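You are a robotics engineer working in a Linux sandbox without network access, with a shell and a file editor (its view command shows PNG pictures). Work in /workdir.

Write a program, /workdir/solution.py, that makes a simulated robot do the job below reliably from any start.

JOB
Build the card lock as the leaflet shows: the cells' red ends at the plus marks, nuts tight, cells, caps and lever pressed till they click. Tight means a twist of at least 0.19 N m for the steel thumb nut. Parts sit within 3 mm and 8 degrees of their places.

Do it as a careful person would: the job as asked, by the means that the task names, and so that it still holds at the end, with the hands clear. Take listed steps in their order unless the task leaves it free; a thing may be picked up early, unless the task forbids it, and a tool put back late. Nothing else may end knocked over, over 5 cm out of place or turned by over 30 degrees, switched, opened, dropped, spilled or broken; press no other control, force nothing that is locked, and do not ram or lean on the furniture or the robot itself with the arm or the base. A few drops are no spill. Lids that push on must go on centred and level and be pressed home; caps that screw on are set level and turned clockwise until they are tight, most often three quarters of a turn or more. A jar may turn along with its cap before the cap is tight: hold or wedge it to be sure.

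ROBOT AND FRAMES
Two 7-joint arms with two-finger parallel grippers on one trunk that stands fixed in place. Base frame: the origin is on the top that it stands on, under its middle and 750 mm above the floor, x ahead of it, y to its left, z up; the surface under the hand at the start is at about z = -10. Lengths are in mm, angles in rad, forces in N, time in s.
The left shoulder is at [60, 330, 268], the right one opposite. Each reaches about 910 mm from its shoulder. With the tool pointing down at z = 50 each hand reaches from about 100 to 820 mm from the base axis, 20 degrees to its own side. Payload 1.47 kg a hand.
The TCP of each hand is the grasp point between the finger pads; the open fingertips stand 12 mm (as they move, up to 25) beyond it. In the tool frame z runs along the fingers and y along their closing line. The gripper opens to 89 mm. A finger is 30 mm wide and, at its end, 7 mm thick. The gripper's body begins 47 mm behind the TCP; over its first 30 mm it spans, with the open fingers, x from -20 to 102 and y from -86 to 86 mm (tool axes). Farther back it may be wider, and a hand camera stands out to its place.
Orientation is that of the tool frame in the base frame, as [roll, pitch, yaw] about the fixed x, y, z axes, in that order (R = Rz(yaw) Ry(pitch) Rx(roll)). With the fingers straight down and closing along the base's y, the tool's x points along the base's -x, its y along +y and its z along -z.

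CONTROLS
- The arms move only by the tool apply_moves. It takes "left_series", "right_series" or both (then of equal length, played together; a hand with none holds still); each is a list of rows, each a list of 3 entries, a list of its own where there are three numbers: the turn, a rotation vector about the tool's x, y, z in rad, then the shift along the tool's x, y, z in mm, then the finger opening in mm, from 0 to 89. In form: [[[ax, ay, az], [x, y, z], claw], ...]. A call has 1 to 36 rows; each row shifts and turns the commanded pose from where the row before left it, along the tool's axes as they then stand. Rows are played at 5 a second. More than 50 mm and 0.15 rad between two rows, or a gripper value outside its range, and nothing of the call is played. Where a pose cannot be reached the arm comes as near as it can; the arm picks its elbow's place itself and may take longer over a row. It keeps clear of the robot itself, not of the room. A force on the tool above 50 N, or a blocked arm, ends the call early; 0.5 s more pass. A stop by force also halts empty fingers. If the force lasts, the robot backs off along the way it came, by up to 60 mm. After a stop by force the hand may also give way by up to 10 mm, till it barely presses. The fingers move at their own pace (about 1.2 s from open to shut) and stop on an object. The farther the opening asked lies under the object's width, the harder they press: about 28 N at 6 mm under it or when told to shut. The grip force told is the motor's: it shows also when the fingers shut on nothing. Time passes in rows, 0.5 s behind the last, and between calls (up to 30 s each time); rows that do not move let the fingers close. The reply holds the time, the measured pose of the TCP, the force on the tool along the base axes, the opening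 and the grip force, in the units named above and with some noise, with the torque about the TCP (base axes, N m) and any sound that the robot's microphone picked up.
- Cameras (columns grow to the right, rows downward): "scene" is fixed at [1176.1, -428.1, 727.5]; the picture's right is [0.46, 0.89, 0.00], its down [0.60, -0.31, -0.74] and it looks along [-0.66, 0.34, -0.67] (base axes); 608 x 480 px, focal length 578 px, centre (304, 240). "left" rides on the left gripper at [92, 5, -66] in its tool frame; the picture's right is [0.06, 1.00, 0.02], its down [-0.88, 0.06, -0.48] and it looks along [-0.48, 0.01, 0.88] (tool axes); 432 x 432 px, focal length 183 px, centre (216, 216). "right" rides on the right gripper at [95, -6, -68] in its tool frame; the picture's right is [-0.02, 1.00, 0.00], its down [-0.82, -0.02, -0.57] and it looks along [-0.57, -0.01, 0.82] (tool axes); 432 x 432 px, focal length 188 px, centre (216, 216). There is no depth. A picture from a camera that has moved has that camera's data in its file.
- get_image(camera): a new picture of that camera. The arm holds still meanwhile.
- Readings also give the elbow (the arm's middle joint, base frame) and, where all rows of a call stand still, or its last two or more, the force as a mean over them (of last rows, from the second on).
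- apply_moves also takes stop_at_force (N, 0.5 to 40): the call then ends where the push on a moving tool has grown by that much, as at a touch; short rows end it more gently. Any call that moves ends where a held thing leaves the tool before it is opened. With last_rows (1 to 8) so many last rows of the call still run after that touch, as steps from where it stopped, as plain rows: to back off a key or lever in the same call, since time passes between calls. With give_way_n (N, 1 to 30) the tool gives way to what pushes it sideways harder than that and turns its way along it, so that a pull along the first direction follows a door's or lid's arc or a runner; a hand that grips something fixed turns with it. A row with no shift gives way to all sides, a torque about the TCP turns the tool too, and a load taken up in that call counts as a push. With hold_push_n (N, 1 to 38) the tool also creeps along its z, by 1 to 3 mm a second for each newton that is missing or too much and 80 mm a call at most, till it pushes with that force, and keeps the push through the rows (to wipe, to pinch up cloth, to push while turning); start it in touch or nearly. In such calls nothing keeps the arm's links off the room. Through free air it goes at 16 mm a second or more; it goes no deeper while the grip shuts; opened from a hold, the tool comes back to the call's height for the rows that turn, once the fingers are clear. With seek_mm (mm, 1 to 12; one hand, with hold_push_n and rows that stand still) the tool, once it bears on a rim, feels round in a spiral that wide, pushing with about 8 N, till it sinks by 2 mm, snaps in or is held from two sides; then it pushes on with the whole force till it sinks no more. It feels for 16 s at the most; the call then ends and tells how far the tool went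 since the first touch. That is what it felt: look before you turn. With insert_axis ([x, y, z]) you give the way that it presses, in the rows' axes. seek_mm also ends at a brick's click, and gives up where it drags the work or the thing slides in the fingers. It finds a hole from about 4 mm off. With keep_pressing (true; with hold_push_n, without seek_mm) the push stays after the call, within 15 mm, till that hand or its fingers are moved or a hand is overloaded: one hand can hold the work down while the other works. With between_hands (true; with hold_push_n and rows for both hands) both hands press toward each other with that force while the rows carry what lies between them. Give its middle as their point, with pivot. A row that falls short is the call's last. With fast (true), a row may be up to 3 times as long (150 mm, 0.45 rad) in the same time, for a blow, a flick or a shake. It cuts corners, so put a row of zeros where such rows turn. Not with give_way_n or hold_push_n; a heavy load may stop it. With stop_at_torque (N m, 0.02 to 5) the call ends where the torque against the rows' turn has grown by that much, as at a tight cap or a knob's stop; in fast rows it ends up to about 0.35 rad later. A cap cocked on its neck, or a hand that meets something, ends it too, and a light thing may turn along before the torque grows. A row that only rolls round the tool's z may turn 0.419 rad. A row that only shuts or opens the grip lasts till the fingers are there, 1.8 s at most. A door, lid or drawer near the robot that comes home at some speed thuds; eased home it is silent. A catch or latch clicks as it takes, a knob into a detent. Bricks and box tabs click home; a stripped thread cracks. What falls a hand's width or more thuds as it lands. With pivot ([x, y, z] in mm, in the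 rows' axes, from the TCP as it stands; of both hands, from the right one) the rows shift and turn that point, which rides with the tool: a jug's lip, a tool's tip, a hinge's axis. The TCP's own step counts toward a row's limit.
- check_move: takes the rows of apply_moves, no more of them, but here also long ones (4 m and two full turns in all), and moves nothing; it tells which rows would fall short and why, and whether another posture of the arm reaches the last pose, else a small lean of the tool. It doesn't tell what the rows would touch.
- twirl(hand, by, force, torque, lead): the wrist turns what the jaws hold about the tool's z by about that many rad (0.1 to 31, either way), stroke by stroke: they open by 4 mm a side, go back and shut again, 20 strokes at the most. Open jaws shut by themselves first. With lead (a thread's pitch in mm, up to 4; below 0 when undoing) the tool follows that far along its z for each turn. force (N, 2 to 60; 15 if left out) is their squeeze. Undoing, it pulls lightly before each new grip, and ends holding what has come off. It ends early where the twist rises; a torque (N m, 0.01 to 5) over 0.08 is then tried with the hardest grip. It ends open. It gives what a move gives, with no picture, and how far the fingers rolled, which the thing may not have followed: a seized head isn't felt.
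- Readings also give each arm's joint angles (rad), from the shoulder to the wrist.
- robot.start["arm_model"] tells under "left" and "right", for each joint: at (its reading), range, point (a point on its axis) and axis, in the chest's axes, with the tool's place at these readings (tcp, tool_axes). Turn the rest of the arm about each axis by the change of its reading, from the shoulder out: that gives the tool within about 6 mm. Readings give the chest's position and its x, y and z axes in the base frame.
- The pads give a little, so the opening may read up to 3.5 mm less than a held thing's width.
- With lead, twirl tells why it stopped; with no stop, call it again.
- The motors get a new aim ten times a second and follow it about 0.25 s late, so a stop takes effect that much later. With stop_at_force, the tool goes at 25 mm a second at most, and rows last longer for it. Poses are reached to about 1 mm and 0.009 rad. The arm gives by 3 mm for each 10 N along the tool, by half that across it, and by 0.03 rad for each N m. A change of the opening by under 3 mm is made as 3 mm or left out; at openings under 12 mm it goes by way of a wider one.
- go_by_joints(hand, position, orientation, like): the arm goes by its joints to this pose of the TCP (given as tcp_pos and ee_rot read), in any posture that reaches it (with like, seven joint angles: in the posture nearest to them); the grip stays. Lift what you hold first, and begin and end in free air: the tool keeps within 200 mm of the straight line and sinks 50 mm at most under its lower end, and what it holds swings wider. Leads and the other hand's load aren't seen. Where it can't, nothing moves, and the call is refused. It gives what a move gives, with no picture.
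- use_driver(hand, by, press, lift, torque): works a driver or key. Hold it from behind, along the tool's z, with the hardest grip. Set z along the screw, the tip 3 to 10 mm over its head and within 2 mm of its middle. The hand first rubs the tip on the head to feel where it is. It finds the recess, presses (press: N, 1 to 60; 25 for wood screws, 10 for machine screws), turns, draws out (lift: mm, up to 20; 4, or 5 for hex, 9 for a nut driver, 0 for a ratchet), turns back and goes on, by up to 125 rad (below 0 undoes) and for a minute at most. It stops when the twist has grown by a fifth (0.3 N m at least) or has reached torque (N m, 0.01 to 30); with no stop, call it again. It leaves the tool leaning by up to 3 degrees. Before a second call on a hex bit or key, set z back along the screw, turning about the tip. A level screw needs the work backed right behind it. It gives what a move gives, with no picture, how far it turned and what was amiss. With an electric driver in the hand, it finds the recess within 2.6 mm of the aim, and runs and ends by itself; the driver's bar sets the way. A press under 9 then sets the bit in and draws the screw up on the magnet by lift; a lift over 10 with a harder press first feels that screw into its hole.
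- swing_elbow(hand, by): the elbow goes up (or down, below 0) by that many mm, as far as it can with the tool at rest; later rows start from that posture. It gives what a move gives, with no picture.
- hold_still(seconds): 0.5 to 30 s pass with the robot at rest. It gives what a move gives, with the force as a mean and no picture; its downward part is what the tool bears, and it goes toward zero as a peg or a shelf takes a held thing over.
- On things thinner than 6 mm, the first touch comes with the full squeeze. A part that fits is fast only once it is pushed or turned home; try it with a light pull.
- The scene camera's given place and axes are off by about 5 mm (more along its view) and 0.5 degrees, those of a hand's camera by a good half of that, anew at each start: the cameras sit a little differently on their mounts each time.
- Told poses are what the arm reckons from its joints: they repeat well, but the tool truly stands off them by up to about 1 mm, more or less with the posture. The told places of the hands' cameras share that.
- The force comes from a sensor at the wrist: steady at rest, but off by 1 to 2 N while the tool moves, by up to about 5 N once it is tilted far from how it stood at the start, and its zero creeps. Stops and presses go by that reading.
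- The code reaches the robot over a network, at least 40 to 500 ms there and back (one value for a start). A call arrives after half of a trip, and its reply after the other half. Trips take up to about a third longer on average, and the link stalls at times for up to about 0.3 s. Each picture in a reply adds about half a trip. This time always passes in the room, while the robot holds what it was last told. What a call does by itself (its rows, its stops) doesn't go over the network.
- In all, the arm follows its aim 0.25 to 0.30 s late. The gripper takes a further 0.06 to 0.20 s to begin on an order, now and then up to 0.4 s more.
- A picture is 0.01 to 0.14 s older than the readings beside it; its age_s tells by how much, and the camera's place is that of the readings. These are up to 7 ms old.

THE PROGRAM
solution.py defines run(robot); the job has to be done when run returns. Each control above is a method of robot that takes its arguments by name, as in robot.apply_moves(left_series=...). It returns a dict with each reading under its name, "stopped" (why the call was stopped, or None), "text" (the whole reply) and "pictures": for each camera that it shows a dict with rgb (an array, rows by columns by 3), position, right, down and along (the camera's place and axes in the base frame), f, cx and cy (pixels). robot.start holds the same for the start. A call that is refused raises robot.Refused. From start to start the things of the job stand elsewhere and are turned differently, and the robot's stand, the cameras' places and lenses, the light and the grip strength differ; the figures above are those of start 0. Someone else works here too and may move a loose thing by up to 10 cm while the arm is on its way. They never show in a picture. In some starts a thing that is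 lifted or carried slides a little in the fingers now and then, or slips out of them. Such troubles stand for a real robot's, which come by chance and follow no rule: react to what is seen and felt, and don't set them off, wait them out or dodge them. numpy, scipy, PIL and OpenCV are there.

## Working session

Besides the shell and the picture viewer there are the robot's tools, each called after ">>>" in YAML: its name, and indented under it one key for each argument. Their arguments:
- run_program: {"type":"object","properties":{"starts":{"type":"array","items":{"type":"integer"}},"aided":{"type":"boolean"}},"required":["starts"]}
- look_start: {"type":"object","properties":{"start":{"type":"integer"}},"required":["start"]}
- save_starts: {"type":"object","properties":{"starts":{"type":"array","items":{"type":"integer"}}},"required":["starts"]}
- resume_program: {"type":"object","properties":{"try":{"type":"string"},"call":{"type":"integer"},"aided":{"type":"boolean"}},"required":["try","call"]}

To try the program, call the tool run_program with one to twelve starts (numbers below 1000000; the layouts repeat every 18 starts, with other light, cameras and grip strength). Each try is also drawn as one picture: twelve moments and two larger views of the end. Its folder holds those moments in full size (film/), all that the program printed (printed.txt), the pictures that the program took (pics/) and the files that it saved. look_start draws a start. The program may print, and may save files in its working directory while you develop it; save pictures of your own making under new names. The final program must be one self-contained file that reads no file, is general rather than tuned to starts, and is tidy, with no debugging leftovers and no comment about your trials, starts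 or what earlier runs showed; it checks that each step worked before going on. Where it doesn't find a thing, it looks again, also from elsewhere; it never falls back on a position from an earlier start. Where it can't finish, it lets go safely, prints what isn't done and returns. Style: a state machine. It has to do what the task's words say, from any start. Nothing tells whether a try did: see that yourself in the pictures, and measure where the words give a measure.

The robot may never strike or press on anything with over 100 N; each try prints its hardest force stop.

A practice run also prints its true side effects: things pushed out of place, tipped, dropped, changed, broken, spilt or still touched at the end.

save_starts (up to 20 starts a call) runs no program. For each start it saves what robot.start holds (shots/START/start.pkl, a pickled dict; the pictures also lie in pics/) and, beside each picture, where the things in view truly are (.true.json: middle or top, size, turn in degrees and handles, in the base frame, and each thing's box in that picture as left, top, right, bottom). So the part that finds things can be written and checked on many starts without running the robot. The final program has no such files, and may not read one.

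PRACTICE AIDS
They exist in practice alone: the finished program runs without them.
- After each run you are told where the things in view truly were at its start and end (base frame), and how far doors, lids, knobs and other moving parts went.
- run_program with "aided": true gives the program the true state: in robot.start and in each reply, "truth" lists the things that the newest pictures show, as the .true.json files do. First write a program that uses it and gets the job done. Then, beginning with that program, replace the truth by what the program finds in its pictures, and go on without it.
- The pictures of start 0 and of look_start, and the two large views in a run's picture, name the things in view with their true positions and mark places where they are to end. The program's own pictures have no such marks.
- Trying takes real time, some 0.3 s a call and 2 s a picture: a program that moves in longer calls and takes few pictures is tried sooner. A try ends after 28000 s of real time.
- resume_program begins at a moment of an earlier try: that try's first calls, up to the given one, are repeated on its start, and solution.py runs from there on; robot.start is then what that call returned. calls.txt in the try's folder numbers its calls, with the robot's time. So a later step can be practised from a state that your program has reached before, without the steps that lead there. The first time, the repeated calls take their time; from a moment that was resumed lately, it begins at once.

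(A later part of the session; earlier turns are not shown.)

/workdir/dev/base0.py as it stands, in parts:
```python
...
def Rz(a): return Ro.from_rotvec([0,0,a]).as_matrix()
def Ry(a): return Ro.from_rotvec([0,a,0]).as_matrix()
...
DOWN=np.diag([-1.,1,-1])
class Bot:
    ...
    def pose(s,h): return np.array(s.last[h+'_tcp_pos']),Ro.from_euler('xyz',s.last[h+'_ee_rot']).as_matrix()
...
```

```bash
cd /workdir; d=$(ls -d runs/* | tail -1); cat $d/printed.txt | grep -v -E "^(left|chest|right)" | sed "s/'stopped': None, //; s/'//g; s/grip_//g; s/ft_//g; s/\[0, 0, 0\]/Z/g"
```

```text
go left [300 450 330] err [ 0.5  0.1 -1.6] 0.0092 [1.785, -1.765, -0.431, 2.168, -0.876, 2.569, -3.063] 2.4
jump right [ 400 -330  150] [ 0.1  0.  -0.2] [ 0.   -0.33  0.    2.62 -0.    0.86 -1.64] 8.08742602202983e-06 [0.023, -0.332, -0.023, 2.616, -0.009, 0.857, -1.637] 4.4
time_s: 4.4
[Z, Z, 89] 1 {} {time_s: 5.2, tcp_pos: [400.0, -330.2, 149.9], ee_rot: [3.142, -0.002, 1.644], force: [-0.1, 0.3, 0.1], mean force: [-0.11, 0.09, 0.07], torque: [-0.05, -0.01, 0.01], width: 88.9, force: 0.0} 0.48
[Z, Z, 89] 1 {} {time_s: 6.0, tcp_pos: [400.1, -330.2, 149.9], ee_rot: [3.142, -0.002, 1.644], force: [-0.1, 0.1, 0.1], mean force: [-0.13, 0.12, 0.06], torque: [-0.02, 0.0, 0.01], width: 88.9, force: 0.0} 0.76
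{time_s: 7.6, tcp_pos: [400.1, -330.2, 149.9], ee_rot: [3.142, -0.002, 1.644], force: [-0.1, 0.1, 0.0], mean force: [-0.1, 0.1, 0.05], torque: [-0.01, -0.01, 0.01], width: 88.9, force: 0.0}
[Z, [20, 0, 0], 89] 2 {} {time_s: 8.6, tcp_pos: [397.4, -289.7, 149.7], ee_rot: [3.142, 0.0, 1.644], force: [-0.2, 0.2, 0.2], torque: [-0.03, -0.05, 0.01], width: 88.9, force: 0.1} 0.6
[Z, Z, 89] 1 {} {time_s: 9.4, tcp_pos: [397.4, -290.0, 149.6], ee_rot: [3.142, -0.002, 1.644], force: [-0.3, -0.1, 0.0], mean force: [-0.18, 0.0, -0.05], torque: [0.0, -0.06, 0.0], width: 88.9, force: 0.1} 0.5
[Z, [-20, 0, 0], 89] 2 {} {time_s: 10.4, tcp_pos: [399.8, -330.1, 149.7], ee_rot: [3.141, -0.003, 1.644], force: [-0.1, 0.1, -0.1], torque: [-0.04, 0.0, 0.0], width: 88.9, force: 0.0} 0.62
[Z, [20, 0, 0], 89] 2 {} {time_s: 11.4, tcp_pos: [397.0, -290.2, 149.5], ee_rot: [-3.141, 0.0, 1.644], force: [-0.3, 0.2, -0.1], torque: [-0.04, -0.04, 0.0], width: 88.9, force: 0.1} 0.78
[Z, Z, 89] 1 {} {time_s: 12.2, tcp_pos: [396.9, -290.5, 149.5], ee_rot: [-3.141, -0.002, 1.644], force: [-0.1, 0.0, -0.1], mean force: [-0.12, 0.06, -0.02], torque: [-0.02, -0.03, 0.0], width: 88.9, force: 0.0} 0.46
[Z, [-20, 0, 0], 89] 2 {} {time_s: 13.2, tcp_pos: [400.3, -330.7, 149.7], ee_rot: [-3.142, -0.003, 1.644], force: [-0.2, 0.0, 0.1], torque: [-0.01, -0.02, 0.0], width: 88.9, force: 0.0} 0.59
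[Z, [20, 0, 0], 89] 2 {} {time_s: 14.2, tcp_pos: [396.6, -290.0, 149.5], ee_rot: [-3.141, 0.0, 1.644], force: [0.1, 0.3, 0.0], torque: [-0.03, 0.0, 0.0], width: 88.9, force: 0.0} 0.61
[Z, Z, 89] 1 {} {time_s: 15.0, tcp_pos: [396.6, -290.4, 149.5], ee_rot: [-3.141, -0.002, 1.644], force: [0.1, 0.3, -0.1], mean force: [-0.01, 0.19, -0.08], torque: [-0.06, 0.0, 0.01], width: 88.9, force: 0.1} 0.44
[Z, [-20, 0, 0], 89] 2 {} {time_s: 16.0, tcp_pos: [400.1, -330.5, 150.2], ee_rot: [3.14, -0.004, 1.644], force: [0.0, -0.2, 0.0], torque: [0.03, 0.0, 0.0], width: 88.9, force: 0.0} 0.62
[Z, [0.3, 0, 0], 89] 1 {} {time_s: 16.8, tcp_pos: [399.8, -330.3, 150.0], ee_rot: [3.141, -0.002, 1.644], force: [0.1, -0.2, 0.0], torque: [0.03, 0.01, 0.0], width: 88.9, force: 0.0} 0.67
[Z, [0.3, 0, 0], 89] 1 {} {time_s: 17.6, tcp_pos: [400.2, -329.1, 149.8], ee_rot: [3.141, -0.002, 1.644], force: [-0.2, 0.0, -0.2], torque: [-0.01, -0.02, 0.01], width: 88.9, force: 0.1} 0.46
[Z, [0.3, 0, 0], 89] 1 {} {time_s: 18.4, tcp_pos: [400.1, -329.2, 149.8], ee_rot: [3.141, -0.002, 1.644], force: [-0.2, 0.2, 0.0], torque: [-0.03, -0.02, 0.0], width: 88.9, force: 0.1} 0.49
[Z, [0.3, 0, 0], 89] 1 {} {time_s: 19.2, tcp_pos: [400.1, -329.2, 149.8], ee_rot: [3.141, -0.002, 1.644], force: [-0.1, 0.3, -0.1], torque: [-0.05, -0.02, 0.0], width: 88.9, force: 0.0} 0.48
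[Z, [0.3, 0, 0], 89] 1 {} {time_s: 20.0, tcp_pos: [400.3, -328.2, 149.9], ee_rot: [3.141, -0.002, 1.644], force: [-0.4, 0.2, 0.0], torque: [-0.04, -0.06, 0.0], width: 88.9, force: 0.1} 0.46
[Z, [0.3, 0, 0], 89] 1 {} {time_s: 20.8, tcp_pos: [400.3, -328.3, 149.9], ee_rot: [3.141, -0.002, 1.644], force: [-0.2, 0.2, 0.0], torque: [-0.04, -0.04, 0.01], width: 88.9, force: 0.1} 0.46
[Z, [0, -0.3, 0], 89] 1 {} {time_s: 21.6, tcp_pos: [399.3, -328.0, 149.6], ee_rot: [3.141, -0.002, 1.644], force: [0.0, 0.1, 0.0], torque: [-0.03, -0.01, 0.01], width: 88.9, force: 0.0} 0.46
[Z, [0, -0.3, 0], 89] 1 {} {time_s: 22.4, tcp_pos: [399.4, -328.1, 149.7], ee_rot: [3.141, -0.002, 1.644], force: [-0.3, 0.2, -0.1], torque: [-0.03, -0.05, 0.0], width: 88.9, force: 0.1} 0.61
[Z, [0, -0.3, 0], 89] 1 {} {time_s: 23.2, tcp_pos: [399.4, -328.1, 149.7], ee_rot: [3.141, -0.002, 1.644], force: [-0.3, 0.1, -0.2], torque: [-0.02, -0.05, 0.01], width: 88.9, force: 0.0} 0.53
[Z, [0, -0.3, 0], 89] 1 {} {time_s: 24.0, tcp_pos: [399.4, -328.1, 149.7], ee_rot: [3.141, -0.002, 1.644], force: [-0.2, 0.2, 0.2], torque: [-0.04, -0.03, 0.0], width: 88.9, force: 0.0} 0.5
[Z, [0, -0.3, 0], 89] 1 {} {time_s: 24.8, tcp_pos: [398.2, -327.7, 149.9], ee_rot: [3.141, -0.002, 1.644], force: [0.0, -0.1, -0.2], torque: [0.01, -0.01, 0.01], width: 88.9, force: 0.1} 0.5
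[Z, [0, -0.3, 0], 89] 1 {} {time_s: 25.6, tcp_pos: [398.3, -327.7, 150.0], ee_rot: [3.141, -0.002, 1.644], force: [-0.2, -0.1, -0.3], torque: [0.02, -0.04, 0.01], width: 88.9, force: 0.1} 0.46
[[0.003, 0, 0], Z, 89] 1 {} {time_s: 26.4, tcp_pos: [398.3, -327.7, 150.0], ee_rot: [3.141, -0.002, 1.644], force: [-0.3, 0.0, -0.2], torque: [0.01, -0.04, 0.01], width: 88.9, force: 0.1} 0.47
[[0.003, 0, 0], Z, 89] 1 {} {time_s: 27.2, tcp_pos: [398.3, -327.7, 150.0], ee_rot: [3.141, -0.002, 1.644], force: [-0.2, 0.1, -0.2], torque: [-0.01, -0.03, 0.01], width: 88.9, force: 0.0} 0.46
[[0.003, 0, 0], Z, 89] 1 {} {time_s: 28.0, tcp_pos: [398.4, -329.1, 150.0], ee_rot: [-3.135, -0.005, 1.644], force: [-0.2, -0.1, -0.1], torque: [0.01, -0.02, 0.0], width: 88.9, force: 0.1} 0.63
[[0.003, 0, 0], Z, 89] 1 {} {time_s: 28.8, tcp_pos: [398.2, -329.0, 149.8], ee_rot: [-3.135, -0.005, 1.644], force: [-0.2, -0.1, -0.2], torque: [0.02, -0.02, -0.01], width: 88.9, force: 0.0} 0.45
[[0, 0, 0.003], Z, 89] 1 {} {time_s: 29.6, tcp_pos: [398.4, -329.0, 149.9], ee_rot: [-3.133, 0.002, 1.637], force: [0.2, 0.0, 0.4], torque: [0.0, 0.02, 0.0], width: 88.9, force: 0.0} 0.48
[[0, 0, 0.003], Z, 89] 1 {} {time_s: 30.4, tcp_pos: [398.3, -328.7, 149.8], ee_rot: [-3.133, 0.0, 1.639], force: [-0.2, 0.0, 0.0], torque: [0.0, -0.03, -0.01], width: 88.9, force: 0.0} 0.48
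[[0, 0, 0.003], Z, 89] 1 {} {time_s: 31.2, tcp_pos: [398.3, -328.7, 149.8], ee_rot: [-3.133, 0.0, 1.639], force: [0.0, 0.0, 0.1], torque: [0.0, -0.01, -0.01], width: 88.9, force: 0.1} 0.46
[[0, 0, 0.003], Z, 89] 1 {} {time_s: 32.0, tcp_pos: [398.3, -328.7, 149.8], ee_rot: [-3.133, 0.0, 1.63], force: [-0.3, 0.0, 0.2], torque: [0.0, -0.04, -0.02], width: 88.9, force: 0.1} 0.48
go right [ 375 -340   60] err [-0.6 -0.2 -0.1] 0.0065 [0.03, -0.169, -0.065, 2.791, -0.026, 0.527, -1.651] 33.2
[Z, Z, 89] 1 {} {time_s: 34.0, tcp_pos: [374.3, -340.0, 60.2], ee_rot: [-3.136, 0.002, 1.639], force: [-0.2, 0.2, 0.2], mean force: [-0.01, -0.1, 0.04], torque: [-0.02, -0.03, -0.01], width: 88.9, force: 0.0} 0.66
[Z, [0, 0, 3], 89] 15 {stop_at_force: 3} {stopped: "stopped in row 15 (right hand): the force on the tool changed by as much as was asked; the commanded pose now lies on the rows line, as far along as the tool got", time_s: 37.5, tcp_pos: [375.3, -339.6, 23.5], ee_rot: [-3.138, 0.002, 1.639], force: [-0.3, -0.2, 1.7], torque: [0.04, 0.0, 0.02], width: 88.9, force: 0.3, stopped in row 15 (right hand): "the force on the tool changed by as much as was asked; the commanded pose now lies on the rows line, as far along as the tool got"} 2.79
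[Z, Z, 89] 3 {} {time_s: 38.7, tcp_pos: [374.2, -339.4, 23.4], ee_rot: [-3.136, 0.002, 1.639], force: [0.0, -0.1, 0.5], mean force: [0.07, -0.09, 0.67], torque: [0.0, -0.01, 0.0], width: 88.9, force: 0.0} 2.39
[Z, [0, 0, 1], 89] 3 {} {time_s: 39.9, tcp_pos: [374.3, -339.4, 23.2], ee_rot: [-3.14, 0.0, 1.639], force: [-0.5, -0.3, 2.5], mean force: [-0.34, -0.06, 2.41], torque: [0.06, -0.13, 0.0], width: 88.9, force: 0.1} 2.8
[Z, [0, 0, 1], 89] 3 {} {time_s: 41.1, tcp_pos: [374.5, -339.4, 23.1], ee_rot: [-3.14, 0.0, 1.639], force: [-1.0, 0.0, 5.5], mean force: [-1.16, -0.09, 5.41], torque: [0.02, -0.01, 0.02], width: 89.2, force: 0.5} 2.37
[Z, [0, 0, -20], 89] 1 {} {time_s: 42.0, tcp_pos: [373.9, -339.3, 41.6], ee_rot: [-3.137, 0.002, 1.639], force: [-0.2, -0.1, -0.3], torque: [0.0, -0.03, -0.01], width: 88.9, force: 0.0} 1.15
[Z, Z, 60] 1 {} {time_s: 43.4, tcp_pos: [374.2, -339.3, 41.6], ee_rot: [-3.137, 0.002, 1.639], force: [0.0, 0.1, 0.0], mean force: [-0.06, 0.12, 0.05], torque: [-0.02, 0.0, 0.0], width: 59.8, force: 0.1} 0.84
[Z, [0, 0, 3], 60] 15 {stop_at_force: 3} {stopped: "stopped in row 5 (right hand): the force on the tool changed by as much as was asked; the commanded pose now lies on the rows line, as far along as the tool got", time_s: 44.9, tcp_pos: [374.2, -339.3, 32.3], ee_rot: [-3.138, 0.002, 1.639], force: [-0.7, -0.4, 1.1], torque: [-0.02, -0.07, -0.02], width: 59.8, force: 0.0, stopped in row 5 (right hand): "the force on the tool changed by as much as was asked; the commanded pose now lies on the rows line, as far along as the tool got"} 1.79
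[Z, Z, 60] 3 {} {time_s: 46.1, tcp_pos: [374.2, -339.2, 32.3], ee_rot: [-3.138, 0.002, 1.639], force: [-0.4, -0.4, 0.8], mean force: [-0.33, -0.33, 1.03], torque: [-0.01, -0.05, -0.03], width: 59.8, force: 0.0} 2.39
[Z, [0, 0, 1], 60] 3 {} {time_s: 47.3, tcp_pos: [374.4, -339.2, 32.2], ee_rot: [-3.14, 0.0, 1.639], force: [-0.7, -0.4, 2.5], mean force: [-0.73, -0.12, 2.48], torque: [0.05, -0.09, -0.01], width: 59.8, force: 0.3} 2.29
[Z, [0, 0, 1], 60] 3 {} {time_s: 48.5, tcp_pos: [374.7, -339.2, 32.1], ee_rot: [-3.138, 0.0, 1.639], force: [-1.5, 0.0, 5.4], mean force: [-1.5, -0.11, 5.22], torque: [0.02, -0.04, -0.01], width: 60.5, force: 1.1} 2.34
[Z, [0, 0, -20], 60] 1 {} {time_s: 49.3, tcp_pos: [374.2, -340.0, 50.1], ee_rot: [-3.138, 0.002, 1.639], force: [0.2, 0.0, -0.2], torque: [-0.01, 0.03, -0.01], width: 59.8, force: 0.2} 1.21
[Z, Z, 35] 1 {} {time_s: 50.7, tcp_pos: [374.2, -339.8, 50.1], ee_rot: [-3.138, 0.002, 1.639], force: [0.0, -0.1, -0.2], mean force: [-0.01, -0.04, -0.17], torque: [0.0, 0.01, 0.0], width: 34.6, force: 0.1} 0.82
[Z, [0, 0, 3], 35] 15 {stop_at_force: 3} {stopped: "stopped in row 7 (right hand): the force on the tool changed by as much as was asked; the commanded pose now lies on the rows line, as far along as the tool got", time_s: 52.7, tcp_pos: [375.1, -339.6, 35.7], ee_rot: [-3.136, 0.002, 1.639], force: [-0.2, -0.1, 0.7], torque: [0.02, -0.01, -0.01], width: 34.6, force: 0.1, stopped in row 7 (right hand): "the force on the tool changed by as much as was asked; the commanded pose now lies on the rows line, as far along as the tool got"} 2.3
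[Z, Z, 35] 3 {} {time_s: 53.9, tcp_pos: [374.3, -339.2, 35.8], ee_rot: [-3.138, 0.002, 1.639], force: [0.1, 0.0, 0.1], mean force: [0.06, -0.09, 0.22], torque: [0.01, 0.02, 0.0], width: 34.6, force: 0.1} 2.27
[Z, [0, 0, 1], 35] 3 {} {time_s: 55.1, tcp_pos: [374.5, -339.2, 35.7], ee_rot: [-3.138, 0.0, 1.639], force: [-0.8, -0.2, 2.3], mean force: [-0.74, -0.17, 2.42], torque: [0.04, -0.01, 0.0], width: 34.6, force: 0.0} 2.2
[Z, [0, 0, 1], 35] 3 {} {time_s: 56.3, tcp_pos: [374.8, -339.2, 35.7], ee_rot: [-3.138, 0.0, 1.639], force: [-1.5, -0.2, 4.9], mean force: [-1.45, -0.19, 4.98], torque: [0.06, 0.03, 0.01], width: 35.3, force: 1.1} 2.22
[Z, [0, 0, -20], 35] 1 {} {time_s: 57.1, tcp_pos: [373.5, -339.3, 53.7], ee_rot: [-3.138, 0.002, 1.639], force: [-0.2, -0.1, 0.1], torque: [0.0, -0.01, -0.01], width: 34.6, force: 0.1} 1.32
[Z, Z, 14] 1 {} {time_s: 58.3, tcp_pos: [373.7, -339.3, 53.8], ee_rot: [-3.138, 0.002, 1.639], force: [-0.1, -0.1, -0.2], mean force: [-0.05, -0.13, -0.05], torque: [0.0, -0.01, -0.01], width: 14.0, force: 0.1} 0.65
[Z, [0, 0, 3], 14] 15 {stop_at_force: 3} {stopped: "stopped in row 8 (right hand): the force on the tool changed by as much as was asked; the commanded pose now lies on the rows line, as far along as the tool got", time_s: 60.5, tcp_pos: [374.6, -339.3, 36.5], ee_rot: [-3.138, 0.002, 1.639], force: [-0.1, 0.0, 0.9], torque: [0.0, -0.02, 0.0], width: 14.0, force: 0.1, stopped in row 8 (right hand): "the force on the tool changed by as much as was asked; the commanded pose now lies on the rows line, as far along as the tool got"} 1.97
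[Z, Z, 14] 3 {} {time_s: 61.7, tcp_pos: [374.6, -339.3, 36.5], ee_rot: [-3.138, 0.002, 1.639], force: [0.0, -0.1, 0.4], mean force: [0.0, 0.02, 0.35], torque: [0.02, -0.01, 0.0], width: 14.0, force: 0.1} 2.53
[Z, [0, 0, 1], 14] 3 {} {time_s: 62.9, tcp_pos: [374.7, -339.3, 36.5], ee_rot: [-3.14, 0.002, 1.639], force: [-0.9, -0.2, 2.9], mean force: [-1.0, -0.15, 2.84], torque: [0.05, -0.02, 0.02], width: 13.6, force: 0.1} 2.54
[Z, [0, 0, 1], 14] 3 {} {time_s: 64.1, tcp_pos: [374.9, -339.3, 36.4], ee_rot: [-3.138, 0.0, 1.639], force: [-2.0, -0.4, 5.6], mean force: [-1.9, -0.14, 5.4], torque: [0.1, 0.01, 0.02], width: 14.0, force: 0.1} 2.34
[Z, [0, 0, -20], 14] 1 {} {time_s: 64.9, tcp_pos: [373.9, -339.1, 53.9], ee_rot: [-3.14, 0.002, 1.641], force: [-0.1, -0.2, 0.1], torque: [0.02, -0.01, 0.0], width: 14.0, force: 0.1} 1.17
[Z, Z, 0] 1 {} {time_s: 66.1, tcp_pos: [374.1, -339.1, 54.2], ee_rot: [-3.138, 0.002, 1.641], force: [0.1, -0.2, -0.1], mean force: [0.0, -0.23, -0.06], torque: [0.03, 0.01, 0.0], width: 0.0, force: 22.9} 0.64
[Z, [0, 0, 3], 0] 15 {stop_at_force: 3} {stopped: "stopped in row 8 (right hand): the force on the tool changed by as much as was asked; the commanded pose now lies on the rows line, as far along as the tool got", time_s: 68.3, tcp_pos: [374.4, -339.1, 35.4], ee_rot: [-3.138, 0.002, 1.641], force: [-0.1, -0.2, 0.6], torque: [0.03, 0.01, 0.0], width: 0.0, force: 22.4, stopped in row 8 (right hand): "the force on the tool changed by as much as was asked; the commanded pose now lies on the rows line, as far along as the tool got"} 2.06
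[Z, Z, 0] 3 {} {time_s: 69.5, tcp_pos: [374.4, -339.1, 35.4], ee_rot: [-3.138, 0.002, 1.641], force: [0.1, -0.3, 0.4], mean force: [0.24, -0.17, 0.3], torque: [0.05, 0.0, 0.0], width: 0.0, force: 23.4} 2.57
[Z, [0, 0, 1], 0] 3 {} {time_s: 70.7, tcp_pos: [374.4, -339.2, 35.4], ee_rot: [-3.138, 0.002, 1.641], force: [-0.9, -0.3, 2.8], mean force: [-0.87, -0.35, 2.96], torque: [0.07, 0.03, 0.01], width: 0.0, force: 22.5} 2.37
[Z, [0, 0, 1], 0] 3 {} {time_s: 71.9, tcp_pos: [374.4, -339.2, 35.4], ee_rot: [-3.138, 0.0, 1.641], force: [-1.9, -0.3, 5.9], mean force: [-2.13, -0.38, 5.8], torque: [0.09, 0.1, 0.02], width: 0.0, force: 22.2} 2.43
[Z, [0, 0, -20], 0] 1 {} {time_s: 72.7, tcp_pos: [374.5, -339.6, 53.7], ee_rot: [-3.14, 0.004, 1.641], force: [0.1, -0.1, -0.1], torque: [0.0, 0.02, 0.01], width: 0.0, force: 23.0} 1.21
[Z, [0, 0, 1], 0] 25 {stop_at_force: 3} {stopped: "stopped in row 21 (right hand): the force on the tool changed by as much as was asked; the commanded pose now lies on the rows line, as far along as the tool got", time_s: 77.4, tcp_pos: [374.7, -339.4, 35.5], ee_rot: [-3.138, 0.002, 1.641], force: [-0.1, 0.0, 0.6], torque: [0.01, 0.01, 0.02], width: 0.0, force: 22.7, stopped in row 21 (right hand): "the force on the tool changed by as much as was asked; the commanded pose now lies on the rows line, as far along as the tool got"} 3.63
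[Z, Z, 0] 8 {hold_push_n: 20} {time_s: 79.6, tcp_pos: [374.8, -339.5, 35.5], ee_rot: [-3.138, 0.0, 1.641], force: [-8.4, -0.1, 19.8], mean force: [-8.05, -0.2, 19.14], torque: [0.09, 0.16, 0.04], width: 0.0, force: 21.8} 4.82
time_s: 79.6
[Z, Z, 0] 3 {} {time_s: 80.8, tcp_pos: [374.9, -339.4, 35.5], ee_rot: [-3.138, 0.0, 1.641], force: [-8.4, -0.2, 20.0], mean force: [-8.3, -0.2, 19.9], torque: [0.1, 0.15, 0.02], width: 0.0, force: 22.3} 2.45
[Z, [0, 0, -5], 0] 1 {} {time_s: 81.6, tcp_pos: [374.7, -339.4, 35.5], ee_rot: [-3.138, 0.0, 1.641], force: [-2.6, -0.3, 6.4], torque: [0.1, 0.03, 0.05], width: 0.0, force: 21.9} 1.68
[Z, Z, 0] 8 {hold_push_n: 15, seek_mm: 3} {time_s: 98.4, tcp_pos: [374.4, -340.9, 35.4], ee_rot: [3.138, 0.002, 1.637], force: [1.9, -1.7, 6.1], mean force: [0.08, -1.17, 7.98], torque: [0.07, 0.01, -0.02], width: 0.0, force: 22.6, the right tool went since the first touch: [-0.1, -1.3, 0.0]} 34.05
time_s: 98.4
the right tool went since the first touch: [-0.1, -1.3, 0.0]
[Z, [0, 0, -40], 0] 1 {} {time_s: 99.4, tcp_pos: [371.1, -339.8, 72.4], ee_rot: [-3.14, 0.004, 1.641], force: [0.0, -0.1, 0.1], torque: [0.01, 0.0, 0.0], width: 0.0, force: 22.6} 1.44
10.812773942947388
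0.5546696186065674
0.4417438507080078
done
```

```bash
cd /workdir; cat >> dev/base0.py <<'E'
def split(R):
    z=R[:,2]; ax=np.cross([0,0,-1],z); n=np.linalg.norm(ax)
    sw=ax/n*np.arctan2(n,-z[2]) if n>1e-9 else np.zeros(3)
    T=Ro.from_rotvec(-sw).as_matrix()@R@DOWN
    return sw,np.arctan2(T[1,0],T[0,0])
def travel(b,h,p1,R1,g=None):
    p0,R0=b.pose(h); p1=np.array(p1,float); sh=np.array([60,330 if h=='left' else -330])
    if g is not None: b.grip[h]=g
    az=lambda p: np.arctan2(p[1]-sh[1],p[0]-sh[0])
    (s0,y0),(s1,y1)=split(R0),split(R1)
    r0=-((az(p0)-y0)%(2*np.pi)); r1=-((az(p1)-y1)%(2*np.pi)); r1=np.clip(r1,-6.05,-0.23)
    n=int(max(np.linalg.norm(p1-p0)/70,(abs(r1+az(p1)-r0-az(p0))+np.linalg.norm(s1-s0))/0.3))+1
    rows=[];p,R=p0,R0
    for t in np.arange(1,n+1)/n:
        pn=p0+(p1-p0)*t; Rn=Ro.from_rotvec(s0+(s1-s0)*t).as_matrix()@Rz(az(pn)+r0+(r1-r0)*t)@DOWN
        rows.append([Ro.from_matrix(R.T@Rn).as_rotvec().tolist(),(R.T@(pn-p)).tolist(),b.grip[h]]);p,R=pn,Rn
    rows.append([[0,0,0],[0,0,0],b.grip[h]])
    b.last=b.r.apply_moves(**{h+'_series':rows},fast=True)
    print('tr',h,p1,b.pose(h)[0]-p1,round(Ro.from_matrix(R.T@b.pose(h)[1]).magnitude(),3),n,b.last[h+'_joint angles'],b.last['time_s'],b.last['stopped'])
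LOG=[]
def snap(b,h,tag):
    r=b.r.get_image(camera=h); c=r['pictures'][h]
    LOG.append(dict(c,tag=tag,cam=h,read={k:v for k,v in b.last.items() if k not in('pictures','text','truth','arm_model')},truth=r.get('truth')))
E
cat dev/base0.py > solution.py; cat >> solution.py <<'E'
def run(robot):
    b=Bot(robot); h='right'
    T={}
    for t in robot.start['truth']: T.setdefault(t['name'],t)
    travel(b,'left',[300,520,300],Rz(2)@DOWN)
    ch=T['lock chassis']; C=np.array(ch['centre']); C[2]=ch['foot_top_z'][0]; Rc=Rz(np.radians(ch['yaw']))
    def view(tgt,yaw,height,back,tag,tilt=0):
        R=Rz(np.radians(yaw))@Ry(np.radians(-tilt))@DOWN
        cam=tgt+Rz(np.radians(yaw))@[-back,0,0]+[0,0,height]
        p=cam-R@b.cam[h][0]
        p0=b.pose(h)[0]
        if min(p[2],p0[2])<C[2]+95:
            travel(b,h,[p0[0],p0[1],C[2]+115],b.pose(h)[1]); travel(b,h,[p[0],p[1],C[2]+115],R)
        travel(b,h,p,R); snap(b,h,tag)
    for yaw in (-10,-90,-180,-270):
        for u in (-90,0,90): view(C+Rc@[u,0,25],yaw,150,40 if yaw!=-180 else 20,'chassis')
        view(C+Rc@[0,0,25],yaw,260,10,'chassis',-20)
    for u in (-110,-40,40,110): view(C+Rc@[u,0,25],-10 if u<100 else -20,105,20,'chassis')
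    for u in (-100,0,100): view(C+Rc@[u,0,25],-5,75,130,'chassis',25)
    for n,yaws in (('spring cassette',(0,-70,-270)),('clutch motor',(-10,-80,-280)),('reader circuit',(-20,-80,-300)),('square spindle',(-30,-100,-280)),('door lever',(-130,-180,-230)),('bronze lock cover',(-90,-180,-270)),('green signal lens',(-120,-180,-240)),('round reader cap',(-160,-200,-250)),('steel thumb nut',(-20,-120,-240)),('lock cell',(0,-100,-200))):
        t=T.get(n)
        if t is None: continue
        for i,y in enumerate(yaws):
            view(np.array(t['centre']),y,(150,110,110)[i] if n in('green signal lens','round reader cap') else 150,(30,70,110)[i],n)
    pickle.dump(LOG,open('log.pkl','wb'))
    print('done')
E
```

```text
(no output)
```

>>> run_program:
  starts: [2,13]
  aided: true

```text
start 2: the program ran to its end; ended at 181 s after 171 calls; force stops 0; side effects: none; picture: runs/008_start2/film.png
truly, at the start (base frame, mm): spring cassette middle [483.0, -30.0, 19.0], turned -83.0 degrees; square spindle middle [456.0, -380.0, 37.0], turned -83.0 degrees; clutch motor middle [492.0, -227.0, 22.0], turned 48.0 degrees; reader circuit middle [500.0, -334.0, 19.0], turned 55.0 degrees; bronze lock cover middle [287.0, -112.0, 26.0], turned 87.0 degrees; lock cell middle [432.0, 194.0, 18.0], turned 82.0 degrees; lock cell middle [445.0, 97.0, 18.0], turned -79.0 degrees; lock cell middle [380.0, 176.0, 18.0], turned 94.0 degrees; lock cell middle [378.0, 105.0, 18.0], turned 75.0 degrees; steel thumb nut middle [301.0, 179.0, 19.0], turned 150.0 degrees; steel thumb nut middle [323.0, 128.0, 19.0], turned -171.0 degrees; round reader cap middle [203.0, 222.0, 18.0], turned 157.0 degrees; green signal lens middle [152.0, 70.0, 6.0],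 turned 135.0 degrees; door lever middle [187.0, -342.0, 17.0], turned -116.0 degrees; lock chassis middle [401.0, -107.0, 49.0], turned -87.0 degrees; card lock leaflet middle [656.0, -34.0, 132.0], turned -87.0 degrees
truly, at the end (base frame, mm): spring cassette middle [483.0, -30.0, 19.0], turned -83.0 degrees; square spindle middle [456.0, -380.0, 37.0], turned -83.0 degrees; clutch motor middle [492.0, -227.0, 22.0], turned 48.0 degrees; reader circuit middle [500.0, -334.0, 19.0], turned 55.0 degrees; bronze lock cover middle [287.0, -112.0, 26.0], turned 87.0 degrees; lock cell middle [432.0, 194.0, 18.0], turned 82.0 degrees; lock cell middle [445.0, 97.0, 18.0], turned -79.0 degrees; lock cell middle [380.0, 176.0, 18.0], turned 94.0 degrees; lock cell middle [378.0, 105.0, 18.0], turned 75.0 degrees; steel thumb nut middle [301.0, 179.0, 19.0], turned 150.0 degrees; steel thumb nut middle [323.0, 128.0, 19.0], turned -171.0 degrees; round reader cap middle [203.0, 222.0, 18.0], turned 157.0 degrees; green signal lens middle [152.0, 70.0, 6.0], turned 135.0 degrees; door lever middle [187.0, -342.0, 17.0], turned -116.0 degrees; card lock leaflet middle [656.0, -34.0, 132.0], turned -87.0 degrees; lock chassis middle [401.0, -107.0, 49.0], turned -87.0 degrees
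5.9 233.3 126. ] [-1.1  0.7 -0.4] 0.002 1 [2.028, 0.62, -0.829, 1.71, 0.524, 1.038, 1.374] 149.8 None
tr right [214.31 205.47 126.  ] [0.49 0.13 0.  ] 0.009 3 [2.133, 0.651, -1.016, 1.791, 0.623, 1.061, 2.114] 151.2 None
tr right [214.31 205.47  60.  ] [ 0.09 -0.37  0.6 ] 0.006 1 [2.059, 0.737, -0.901, 1.829, 0.716, 0.937, 2.049] 152.2 None
tr right [214.4 205.1 126. ] [ 0.5  0.1 -0.1] 0.002 1 [2.126, 0.649, -1.011, 1.791, 0.628, 1.061, 2.098] 153.4 None
tr right [356.24 153.6  126.  ] [-0.94  0.6  -1.1 ] 0.002 14 [1.302, 0.45, -0.321, 1.772, 0.169, 0.949, -1.88] 157.0 None
tr right [356.24 153.6  101.  ] [-0.04 -0.4   0.4 ] 0.004 1 [1.29, 0.483, -0.307, 1.794, 0.18, 0.895, -1.887] 158.0 None
tr right [356.2 153.2 126. ] [-0.4  0.  -0.3] 0.002 1 [1.323, 0.45, -0.347, 1.773, 0.182, 0.951, -1.888] 159.1 None
tr right [286.39 163.65 126.  ] [ 0.31 -0.25 -0.1 ] 0.002 6 [1.679, 0.419, -0.602, 1.881, 0.293, 0.929, -0.108] 161.1 None
tr right [286.39 163.65 101.  ] [0.11 0.15 0.3 ] 0.002 1 [1.688, 0.466, -0.609, 1.901, 0.342, 0.878, -0.141] 162.2 None
tr right [286.5 163.8 126. ] [-0.6  0.1  0.1] 0.002 1 [1.698, 0.424, -0.621, 1.88, 0.305, 0.932, -0.115] 163.4 None
tr right [315.01 164.69 126.  ] [ 0.79 -0.09 -0.4 ] 0.003 7 [1.916, 0.634, -0.99, 1.794, 0.609, 1.054, 1.747] 165.6 None
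tr right [315.01 164.69 101.  ] [ 0.09 -0.09 -0.  ] 0.007 1 [1.897, 0.668, -0.951, 1.812, 0.634, 1.005, 1.733] 166.6 None
tr right [315.1 164.6 126. ] [0.1 0.  0.3] 0.0 1 [1.915, 0.628, -0.981, 1.792, 0.592, 1.051, 1.758] 167.7 None
tr right [492.6  189.02 126.  ] [-0.4   0.28 -1.  ] 0.003 14 [0.949, 0.841, -0.124, 1.105, 0.098, 1.203, -2.311] 171.3 None
tr right [492.6  189.02 100.  ] [-0.3  -0.52  0.4 ] 0.004 1 [0.967, 0.859, -0.152, 1.152, 0.131, 1.138, -2.328] 172.5 None
tr right [492.3 188.5 126. ] [0.1 0.7 0.8] 0.002 1 [0.962, 0.836, -0.147, 1.114, 0.122, 1.197, -2.321] 173.6 None
tr right [423.52 174.58 126.  ] [ 0.48 -0.58 -0.2 ] 0.006 6 [1.312, 0.672, -0.494, 1.471, 0.339, 1.089, -0.648] 175.7 None
tr right [423.52 174.58 100.  ] [-0.12 -0.48 -0.5 ] 0.004 1 [1.306, 0.696, -0.473, 1.51, 0.353, 1.019, -0.658] 176.7 None
tr right [423.4 174.1 126. ] [-0.1  0.4  0.4] 0.003 1 [1.307, 0.66, -0.48, 1.485, 0.328, 1.072, -0.642] 177.8 None
tr right [451.93 192.04 126.  ] [ 0.27  0.16 -0.1 ] 0.005 6 [1.391, 0.871, -0.745, 1.258, 0.579, 1.227, 0.99] 179.8 None
tr right [451.93 192.04 100.  ] [-0.53 -0.04 -0.9 ] 0.003 1 [1.389, 0.894, -0.721, 1.295, 0.595, 1.168, 0.976] 180.8 None
done

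start 13: the program ran to its end; ended at 195 s after 177 calls; force stops 0; side effects: none; picture: runs/008_start13/film.png
truly, at the start (base frame, mm): spring cassette middle [492.0, -235.0, 18.0], turned -3.0 degrees; square spindle middle [468.0, -311.0, 34.0], turned -28.0 degrees; clutch motor middle [489.0, -79.0, 20.0], turned 95.0 degrees; reader circuit middle [373.0, -357.0, 13.0], turned -135.0 degrees; bronze lock cover middle [188.0, -163.0, 19.0], turned -93.0 degrees; lock cell middle [485.0, 259.0, 17.0], turned 79.0 degrees; lock cell middle [452.0, 195.0, 17.0], turned -87.0 degrees; lock cell middle [395.0, 248.0, 17.0], turned 97.0 degrees; lock cell middle [413.0, 188.0, 17.0], turned -84.0 degrees; steel thumb nut middle [359.0, 324.0, 10.0], turned 39.0 degrees; steel thumb nut middle [363.0, 203.0, 17.0], turned 29.0 degrees; round reader cap middle [296.0, 347.0, 6.0], turned 57.0 degrees; green signal lens middle [283.0, 149.0, 17.0], turned 114.0 degrees; door lever middle [288.0, -269.0, 20.0], turned 154.0 degrees; lock chassis middle [408.0, -11.0, 46.0], turned -88.0 degrees; card lock board middle [366.0, -13.0, 17.0], turned -88.0 degrees
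truly, at the end (base frame, mm): spring cassette middle [492.0, -235.0, 18.0], turned -3.0 degrees; clutch motor middle [478.0, -38.0, 20.0], turned 94.0 degrees; bronze lock cover middle [188.0, -163.0, 19.0], turned -93.0 degrees; lock cell middle [485.0, 259.0, 17.0], turned 79.0 degrees; lock cell middle [452.0, 195.0, 17.0], turned -87.0 degrees; lock cell middle [395.0, 248.0, 17.0], turned 97.0 degrees; lock cell middle [413.0, 188.0, 17.0], turned -84.0 degrees; steel thumb nut middle [359.0, 324.0, 10.0], turned 39.0 degrees; steel thumb nut middle [363.0, 203.0, 17.0], turned 29.0 degrees; round reader cap middle [296.0, 347.0, 6.0], turned 57.0 degrees; green signal lens middle [283.0, 149.0, 17.0], turned 114.0 degrees; door lever middle [288.0, -269.0, 20.0], turned 154.0 degrees; card lock leaflet middle [637.0, 27.0, 132.0], turned -86.0 degrees; lock chassis middle [408.0, -11.0, 46.0], turned -88.0 degrees; card lock board middle [366.0, -13.0, 17.0], turned -88.0 degrees
 0.  1.3] 0.002 2 [1.283, 1.152, -0.075, 0.546, 0.065, 1.442, 1.592] 165.1 None
tr right [301.21 325.59 125.  ] [-0.21  0.11 -0.6 ] 0.003 3 [1.311, 0.986, -0.201, 0.86, 0.173, 1.311, 2.377] 166.6 None
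tr right [301.21 325.59  47.7 ] [-0.51  0.11 -0.3 ] 0.001 2 [1.34, 1.056, -0.237, 0.965, 0.225, 1.141, 2.347] 168.0 None
tr right [300.7 325.7 125. ] [ 0.7 -0.3  0.8] 0.003 2 [1.33, 0.981, -0.243, 0.871, 0.208, 1.306, 2.36] 169.4 None
tr right [414.42 306.41 125.  ] [-29.82   3.59  -0.9 ] 1.03 14 [1.098, 1.197, 0.017, 0.469, -0.014, 1.47, -0.658] 172.4 None
tr right [414.42 306.41  91.7 ] [-17.02  -0.11  15.7 ] 0.519 4 [1.077, 1.223, 0.023, 0.471, -0.019, 1.442, -1.187] 173.6 None
tr right [397.4 306.3 125. ] [-0.1 -2.3  0. ] 0.002 1 [1.077, 1.237, 0.021, 0.393, -0.017, 1.506, -1.189] 175.0 None
tr right [352.06 307.11 125.  ] [0.24 2.29 0.4 ] 0.003 5 [1.204, 1.007, -0.14, 0.815, 0.12, 1.323, 0.052] 176.9 None
tr right [352.06 307.11  91.7 ] [ 0.54 -0.41  0.  ] 0.003 1 [1.204, 1.019, -0.134, 0.89, 0.119, 1.243, 0.045] 178.3 None
tr right [352.6 306.7 125. ] [0.4 0.2 0.6] 0.003 1 [1.197, 0.997, -0.131, 0.831, 0.113, 1.319, 0.051] 179.5 None
tr right [367.85 303.81 125.  ] [-0.05 -0.51 -0.9 ] 0.003 7 [1.281, 1.054, -0.403, 0.773, 0.358, 1.365, 2.042] 181.8 None
tr right [367.85 303.81  91.7 ] [-0.05 -0.41 -0.8 ] 0.005 1 [1.316, 1.086, -0.459, 0.831, 0.421, 1.299, 2.011] 182.9 None
tr right [367.8 303.4 125. ] [-0.6  0.7  0.9] 0.002 1 [1.3, 1.066, -0.459, 0.759, 0.407, 1.381, 2.026] 184.2 None
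tr right [543.1  261.43 125.  ] [-118.8    27.17    0.2 ] 2.814 14 [1.073, 1.218, -0.159, 0.431, 0.147, 1.491, 0.681] 186.1 None
tr right [543.1  261.43  98.7 ] [-110.4    23.07   24.1 ] 2.592 10 [1.047, 1.269, -0.126, 0.344, 0.119, 1.524, 0.454] 187.0 None
tr right [432.7 284.5 125. ] [-0.3 -0.3 -0.6] 0.003 1 [1.049, 1.251, -0.126, 0.37, 0.117, 1.515, 0.456] 188.2 None
tr right [484.25 240.76 125.  ] [ 0.35 -0.06  1.  ] 0.004 3 [0.901, 1.101, 0.089, 0.641, -0.077, 1.403, -0.442] 189.9 None
tr right [484.25 240.76  98.7 ] [ 0.25  0.04 -0.3 ] 0.004 1 [0.899, 1.089, 0.087, 0.742, -0.082, 1.311, -0.435] 191.1 None
tr right [484.5 240.8 125. ] [ 0.2 -0.1  0.1] 0.002 1 [0.901, 1.087, 0.089, 0.667, -0.082, 1.386, -0.436] 192.4 None
tr right [504.75 249.22 125.  ] [-13.15  -6.22   0.1 ] 0.986 6 [0.927, 1.244, -0.003, 0.38, 0.002, 1.515, 0.288] 193.8 None
tr right [504.75 249.22  98.7 ] [-11.25  -6.92  19.1 ] 0.743 4 [0.927, 1.26, -0.023, 0.37, 0.021, 1.51, 0.525] 194.8 None
done
```

```bash
cd /workdir; ls runs/*/log.pkl; d=$(ls -d runs/*start2 | tail -1); cat $d/printed.txt | head -30
```

```text
runs/008_start13/log.pkl
runs/008_start2/log.pkl
tr left [300. 520. 300.] [-1.2  0.4  0. ] 0.004 7 [-0.005, -0.696, -0.487, 2.356, -0.311, 1.431, -1.489] 2.2 None
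tr right [445.25 -30.81 118.  ] [ 0.55 -1.09 -0.1 ] 0.006 4 [1.084, 0.225, -0.438, 2.124, 0.124, 0.822, -2.4] 3.8 None
tr right [ 449.97 -120.69  118.  ] [-0.57  0.39 -0.9 ] 0.006 2 [0.984, 0.075, -0.496, 2.309, 0.056, 0.763, -2.512] 5.1 None
tr right [ 454.68 -210.56  118.  ] [ 0.12 -0.64  0.2 ] 0.005 2 [0.866, -0.03, -0.572, 2.414, -0.021, 0.749, -2.662] 6.4 None
tr right [ 451.23 -120.91  201.12] [0.27 1.01 0.38] 0.003 2 [0.939, 0.208, -0.588, 1.876, 0.286, 1.414, -2.717] 7.7 None
tr right [391.31 -67.72 118.  ] [-0.81 -0.28 -0.5 ] 0.003 6 [1.152, 0.009, -0.482, 2.379, 0.003, 0.756, -0.901] 9.8 None
tr right [ 396.02 -157.6   118.  ] [ 0.78 -0.5  -0.4 ] 0.002 2 [1.1, -0.161, -0.628, 2.531, -0.14, 0.747, -0.991] 11.2 None
tr right [ 400.73 -247.47  118.  ] [0.97 1.47 0.7 ] 0.002 2 [0.944, -0.286, -0.712, 2.613, -0.271, 0.768, -1.121] 13.3 None
tr right [ 396.02 -158.88  201.12] [-0.62 -0.52  0.68] 0.007 2 [1.091, -0.496, -0.742, 2.541, -0.005, 0.848, -1.176] 14.7 None
tr right [325.69 -12.15 118.  ] [ 0.71 -0.35 -0.6 ] 0.004 7 [1.005, -0.016, -0.131, 2.405, -0.005, 0.75, 0.881] 17.8 None
tr right [ 330.4  -102.02  118.  ] [-0.   -0.48 -0.4 ] 0.006 2 [0.974, -0.223, -0.279, 2.618, -0.087, 0.735, 0.764] 19.3 None
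tr right [ 335.11 -191.9   118.  ] [-0.61  0.3   0.4 ] 0.003 2 [0.817, -0.408, -0.367, 2.759, -0.208, 0.777, 0.627] 20.6 None
tr right [ 349.12 -102.02  201.12] [ 0.48  0.32 -0.02] 0.005 2 [0.799, -0.485, -0.028, 2.663, -0.372, 0.749, 1.023] 21.9 None
tr right [401.27  33.47 118.  ] [ 0.03 -0.27 -0.5 ] 0.005 7 [0.794, 0.234, 0.023, 2.084, -0.012, 0.826, 2.402] 24.2 None
tr right [405.98 -56.4  118.  ] [1.22 0.7  0.6 ] 0.006 2 [0.696, 0.068, -0.03, 2.3, 0.007, 0.773, 2.229] 26.3 None
tr right [ 410.69 -146.28  118.  ] [-0.79 -0.32 -0.7 ] 0.006 2 [0.595, -0.079, -0.112, 2.48, -0.014, 0.735, 2.066] 27.6 None
tr right [405.98 -55.12 201.12] [0.12 0.12 0.08] 0.005 2 [0.728, 0.126, 0.068, 1.951, -0.255, 1.326, 2.461] 28.9 None
tr right [406.1 -55.  126. ] [0.4 0.2 0.4] 0.005 2 [0.724, 0.227, 0.066, 2.049, -0.284, 1.141, 2.515] 30.2 None
tr right [463.9  -14.31 126.  ] [-0.   -0.59 -0.1 ] 0.003 17 [0.175, 0.295, 0.518, 2.023, -0.192, 0.867, -2.168] 34.5 None
tr right [463.9  -14.31  73.  ] [ 0.4   0.51 -0.2 ] 0.006 1 [0.199, 0.403, 0.487, 2.049, -0.264, 0.752, -2.122] 35.5 None
tr right [464.3 -13.8 126. ] [-0.6  0.5  0.2] 0.0 1 [0.166, 0.302, 0.529, 2.014, -0.19, 0.876, -2.169] 36.7 None
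tr right [467.57 -84.22 126.  ] [-0.27  0.02 -0.1 ] 0.005 2 [0.045, 0.171, 0.511, 2.171, -0.119, 0.82, -2.335] 37.9 None
tr right [467.57 -84.22  73.  ] [ 0.03 -0.18 -0.2 ] 0.004 1 [0.07, 0.29, 0.48, 2.203, -0.213, 0.693, -2.271] 38.9 None
tr right [467.6 -84.4 126. ] [-0.4 -0.8  0. ] 0.002 1 [0.037, 0.173, 0.518, 2.169, -0.12, 0.827, -2.335] 40.0 None
tr right [ 471.75 -164.11  126.  ] [ 0.55 -0.39 -0.6 ] 0.009 2 [-0.079, 0.068, 0.461, 2.286, -0.031, 0.798, -2.564] 41.2 None
tr right [ 471.75 -164.11   73.  ] [-0.45  0.61  1.  ] 0.006 1 [-0.058, 0.185, 0.442, 2.33, -0.138, 0.651, -2.478] 42.4 None
tr right [ 471.3 -163.5  126. ] [ 0.4 -0.6 -0.1] 0.0 1 [-0.077, 0.065, 0.464, 2.29, -0.047, 0.796, -2.548] 43.5 None
tr right [ 471.4  -245.67  126.  ] [-0.4  -0.03  0.1 ] 0.002 2 [-0.168, -0.019, 0.37, 2.381, 0.01, 0.777, -2.597] 44.7 None
tr right [ 471.4  -245.67   73.  ] [-0.1   0.17 -0.6 ] 0.002 1 [-0.162, 0.11, 0.361, 2.424, -0.066, 0.614, -2.541] 45.9 None
tr right [ 471.3 -245.5  126. ] [0.  0.5 0.2] 0.0 1 [-0.166, -0.019, 0.37, 2.379, 0.01, 0.777, -2.597] 47.0 None
```

```bash
cd /workdir; cat > crops.py <<'E'
import sys,pickle,numpy as np,cv2
def proj(c,P):
    d=np.asarray(P,float)-c['position']; z=d@c['along']
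    return np.stack([c['cx']+c['f']*(d@c['right'])/z,c['cy']+c['f']*(d@c['down'])/z],-1),z
L=pickle.load(open(sys.argv[1],'rb')); rows=[]
for n in sys.argv[3:]:
    ims=[]
    for c in L:
        if n in c['tag']:
            ts=[t for t in c['truth'] if t['name']==c['tag']]
            if not ts: continue
            t=ts[0]; uv,z=proj(c,t['centre']); r=max(t['size'])*0.85*c['f']/z+4; k=200/r
            im=cv2.warpAffine(c['rgb'][...,::-1],np.array([[k,0,200-k*uv[0]],[0,k,200-k*uv[1]]]),(400,400),flags=cv2.INTER_CUBIC)
            ims.append((255*(im[::-1,::-1]/255.)**0.7).astype(np.uint8))
    rows+=ims
while len(rows)%3: rows.append(rows[0]*0)
cv2.imwrite(sys.argv[2],np.hstack([np.vstack(rows[i:i+3]) for i in range(0,len(rows),3)]))
E
python3 crops.py runs/008_start2/log.pkl v/a.png cassette motor circuit spindle lever;  python3 crops.py runs/008_start2/log.pkl v/b.png cover lens cap nut cell; python3 crops.py runs/008_start13/log.pkl v/c.png lever lens cap nut circuit
```

```text
(no output)
```

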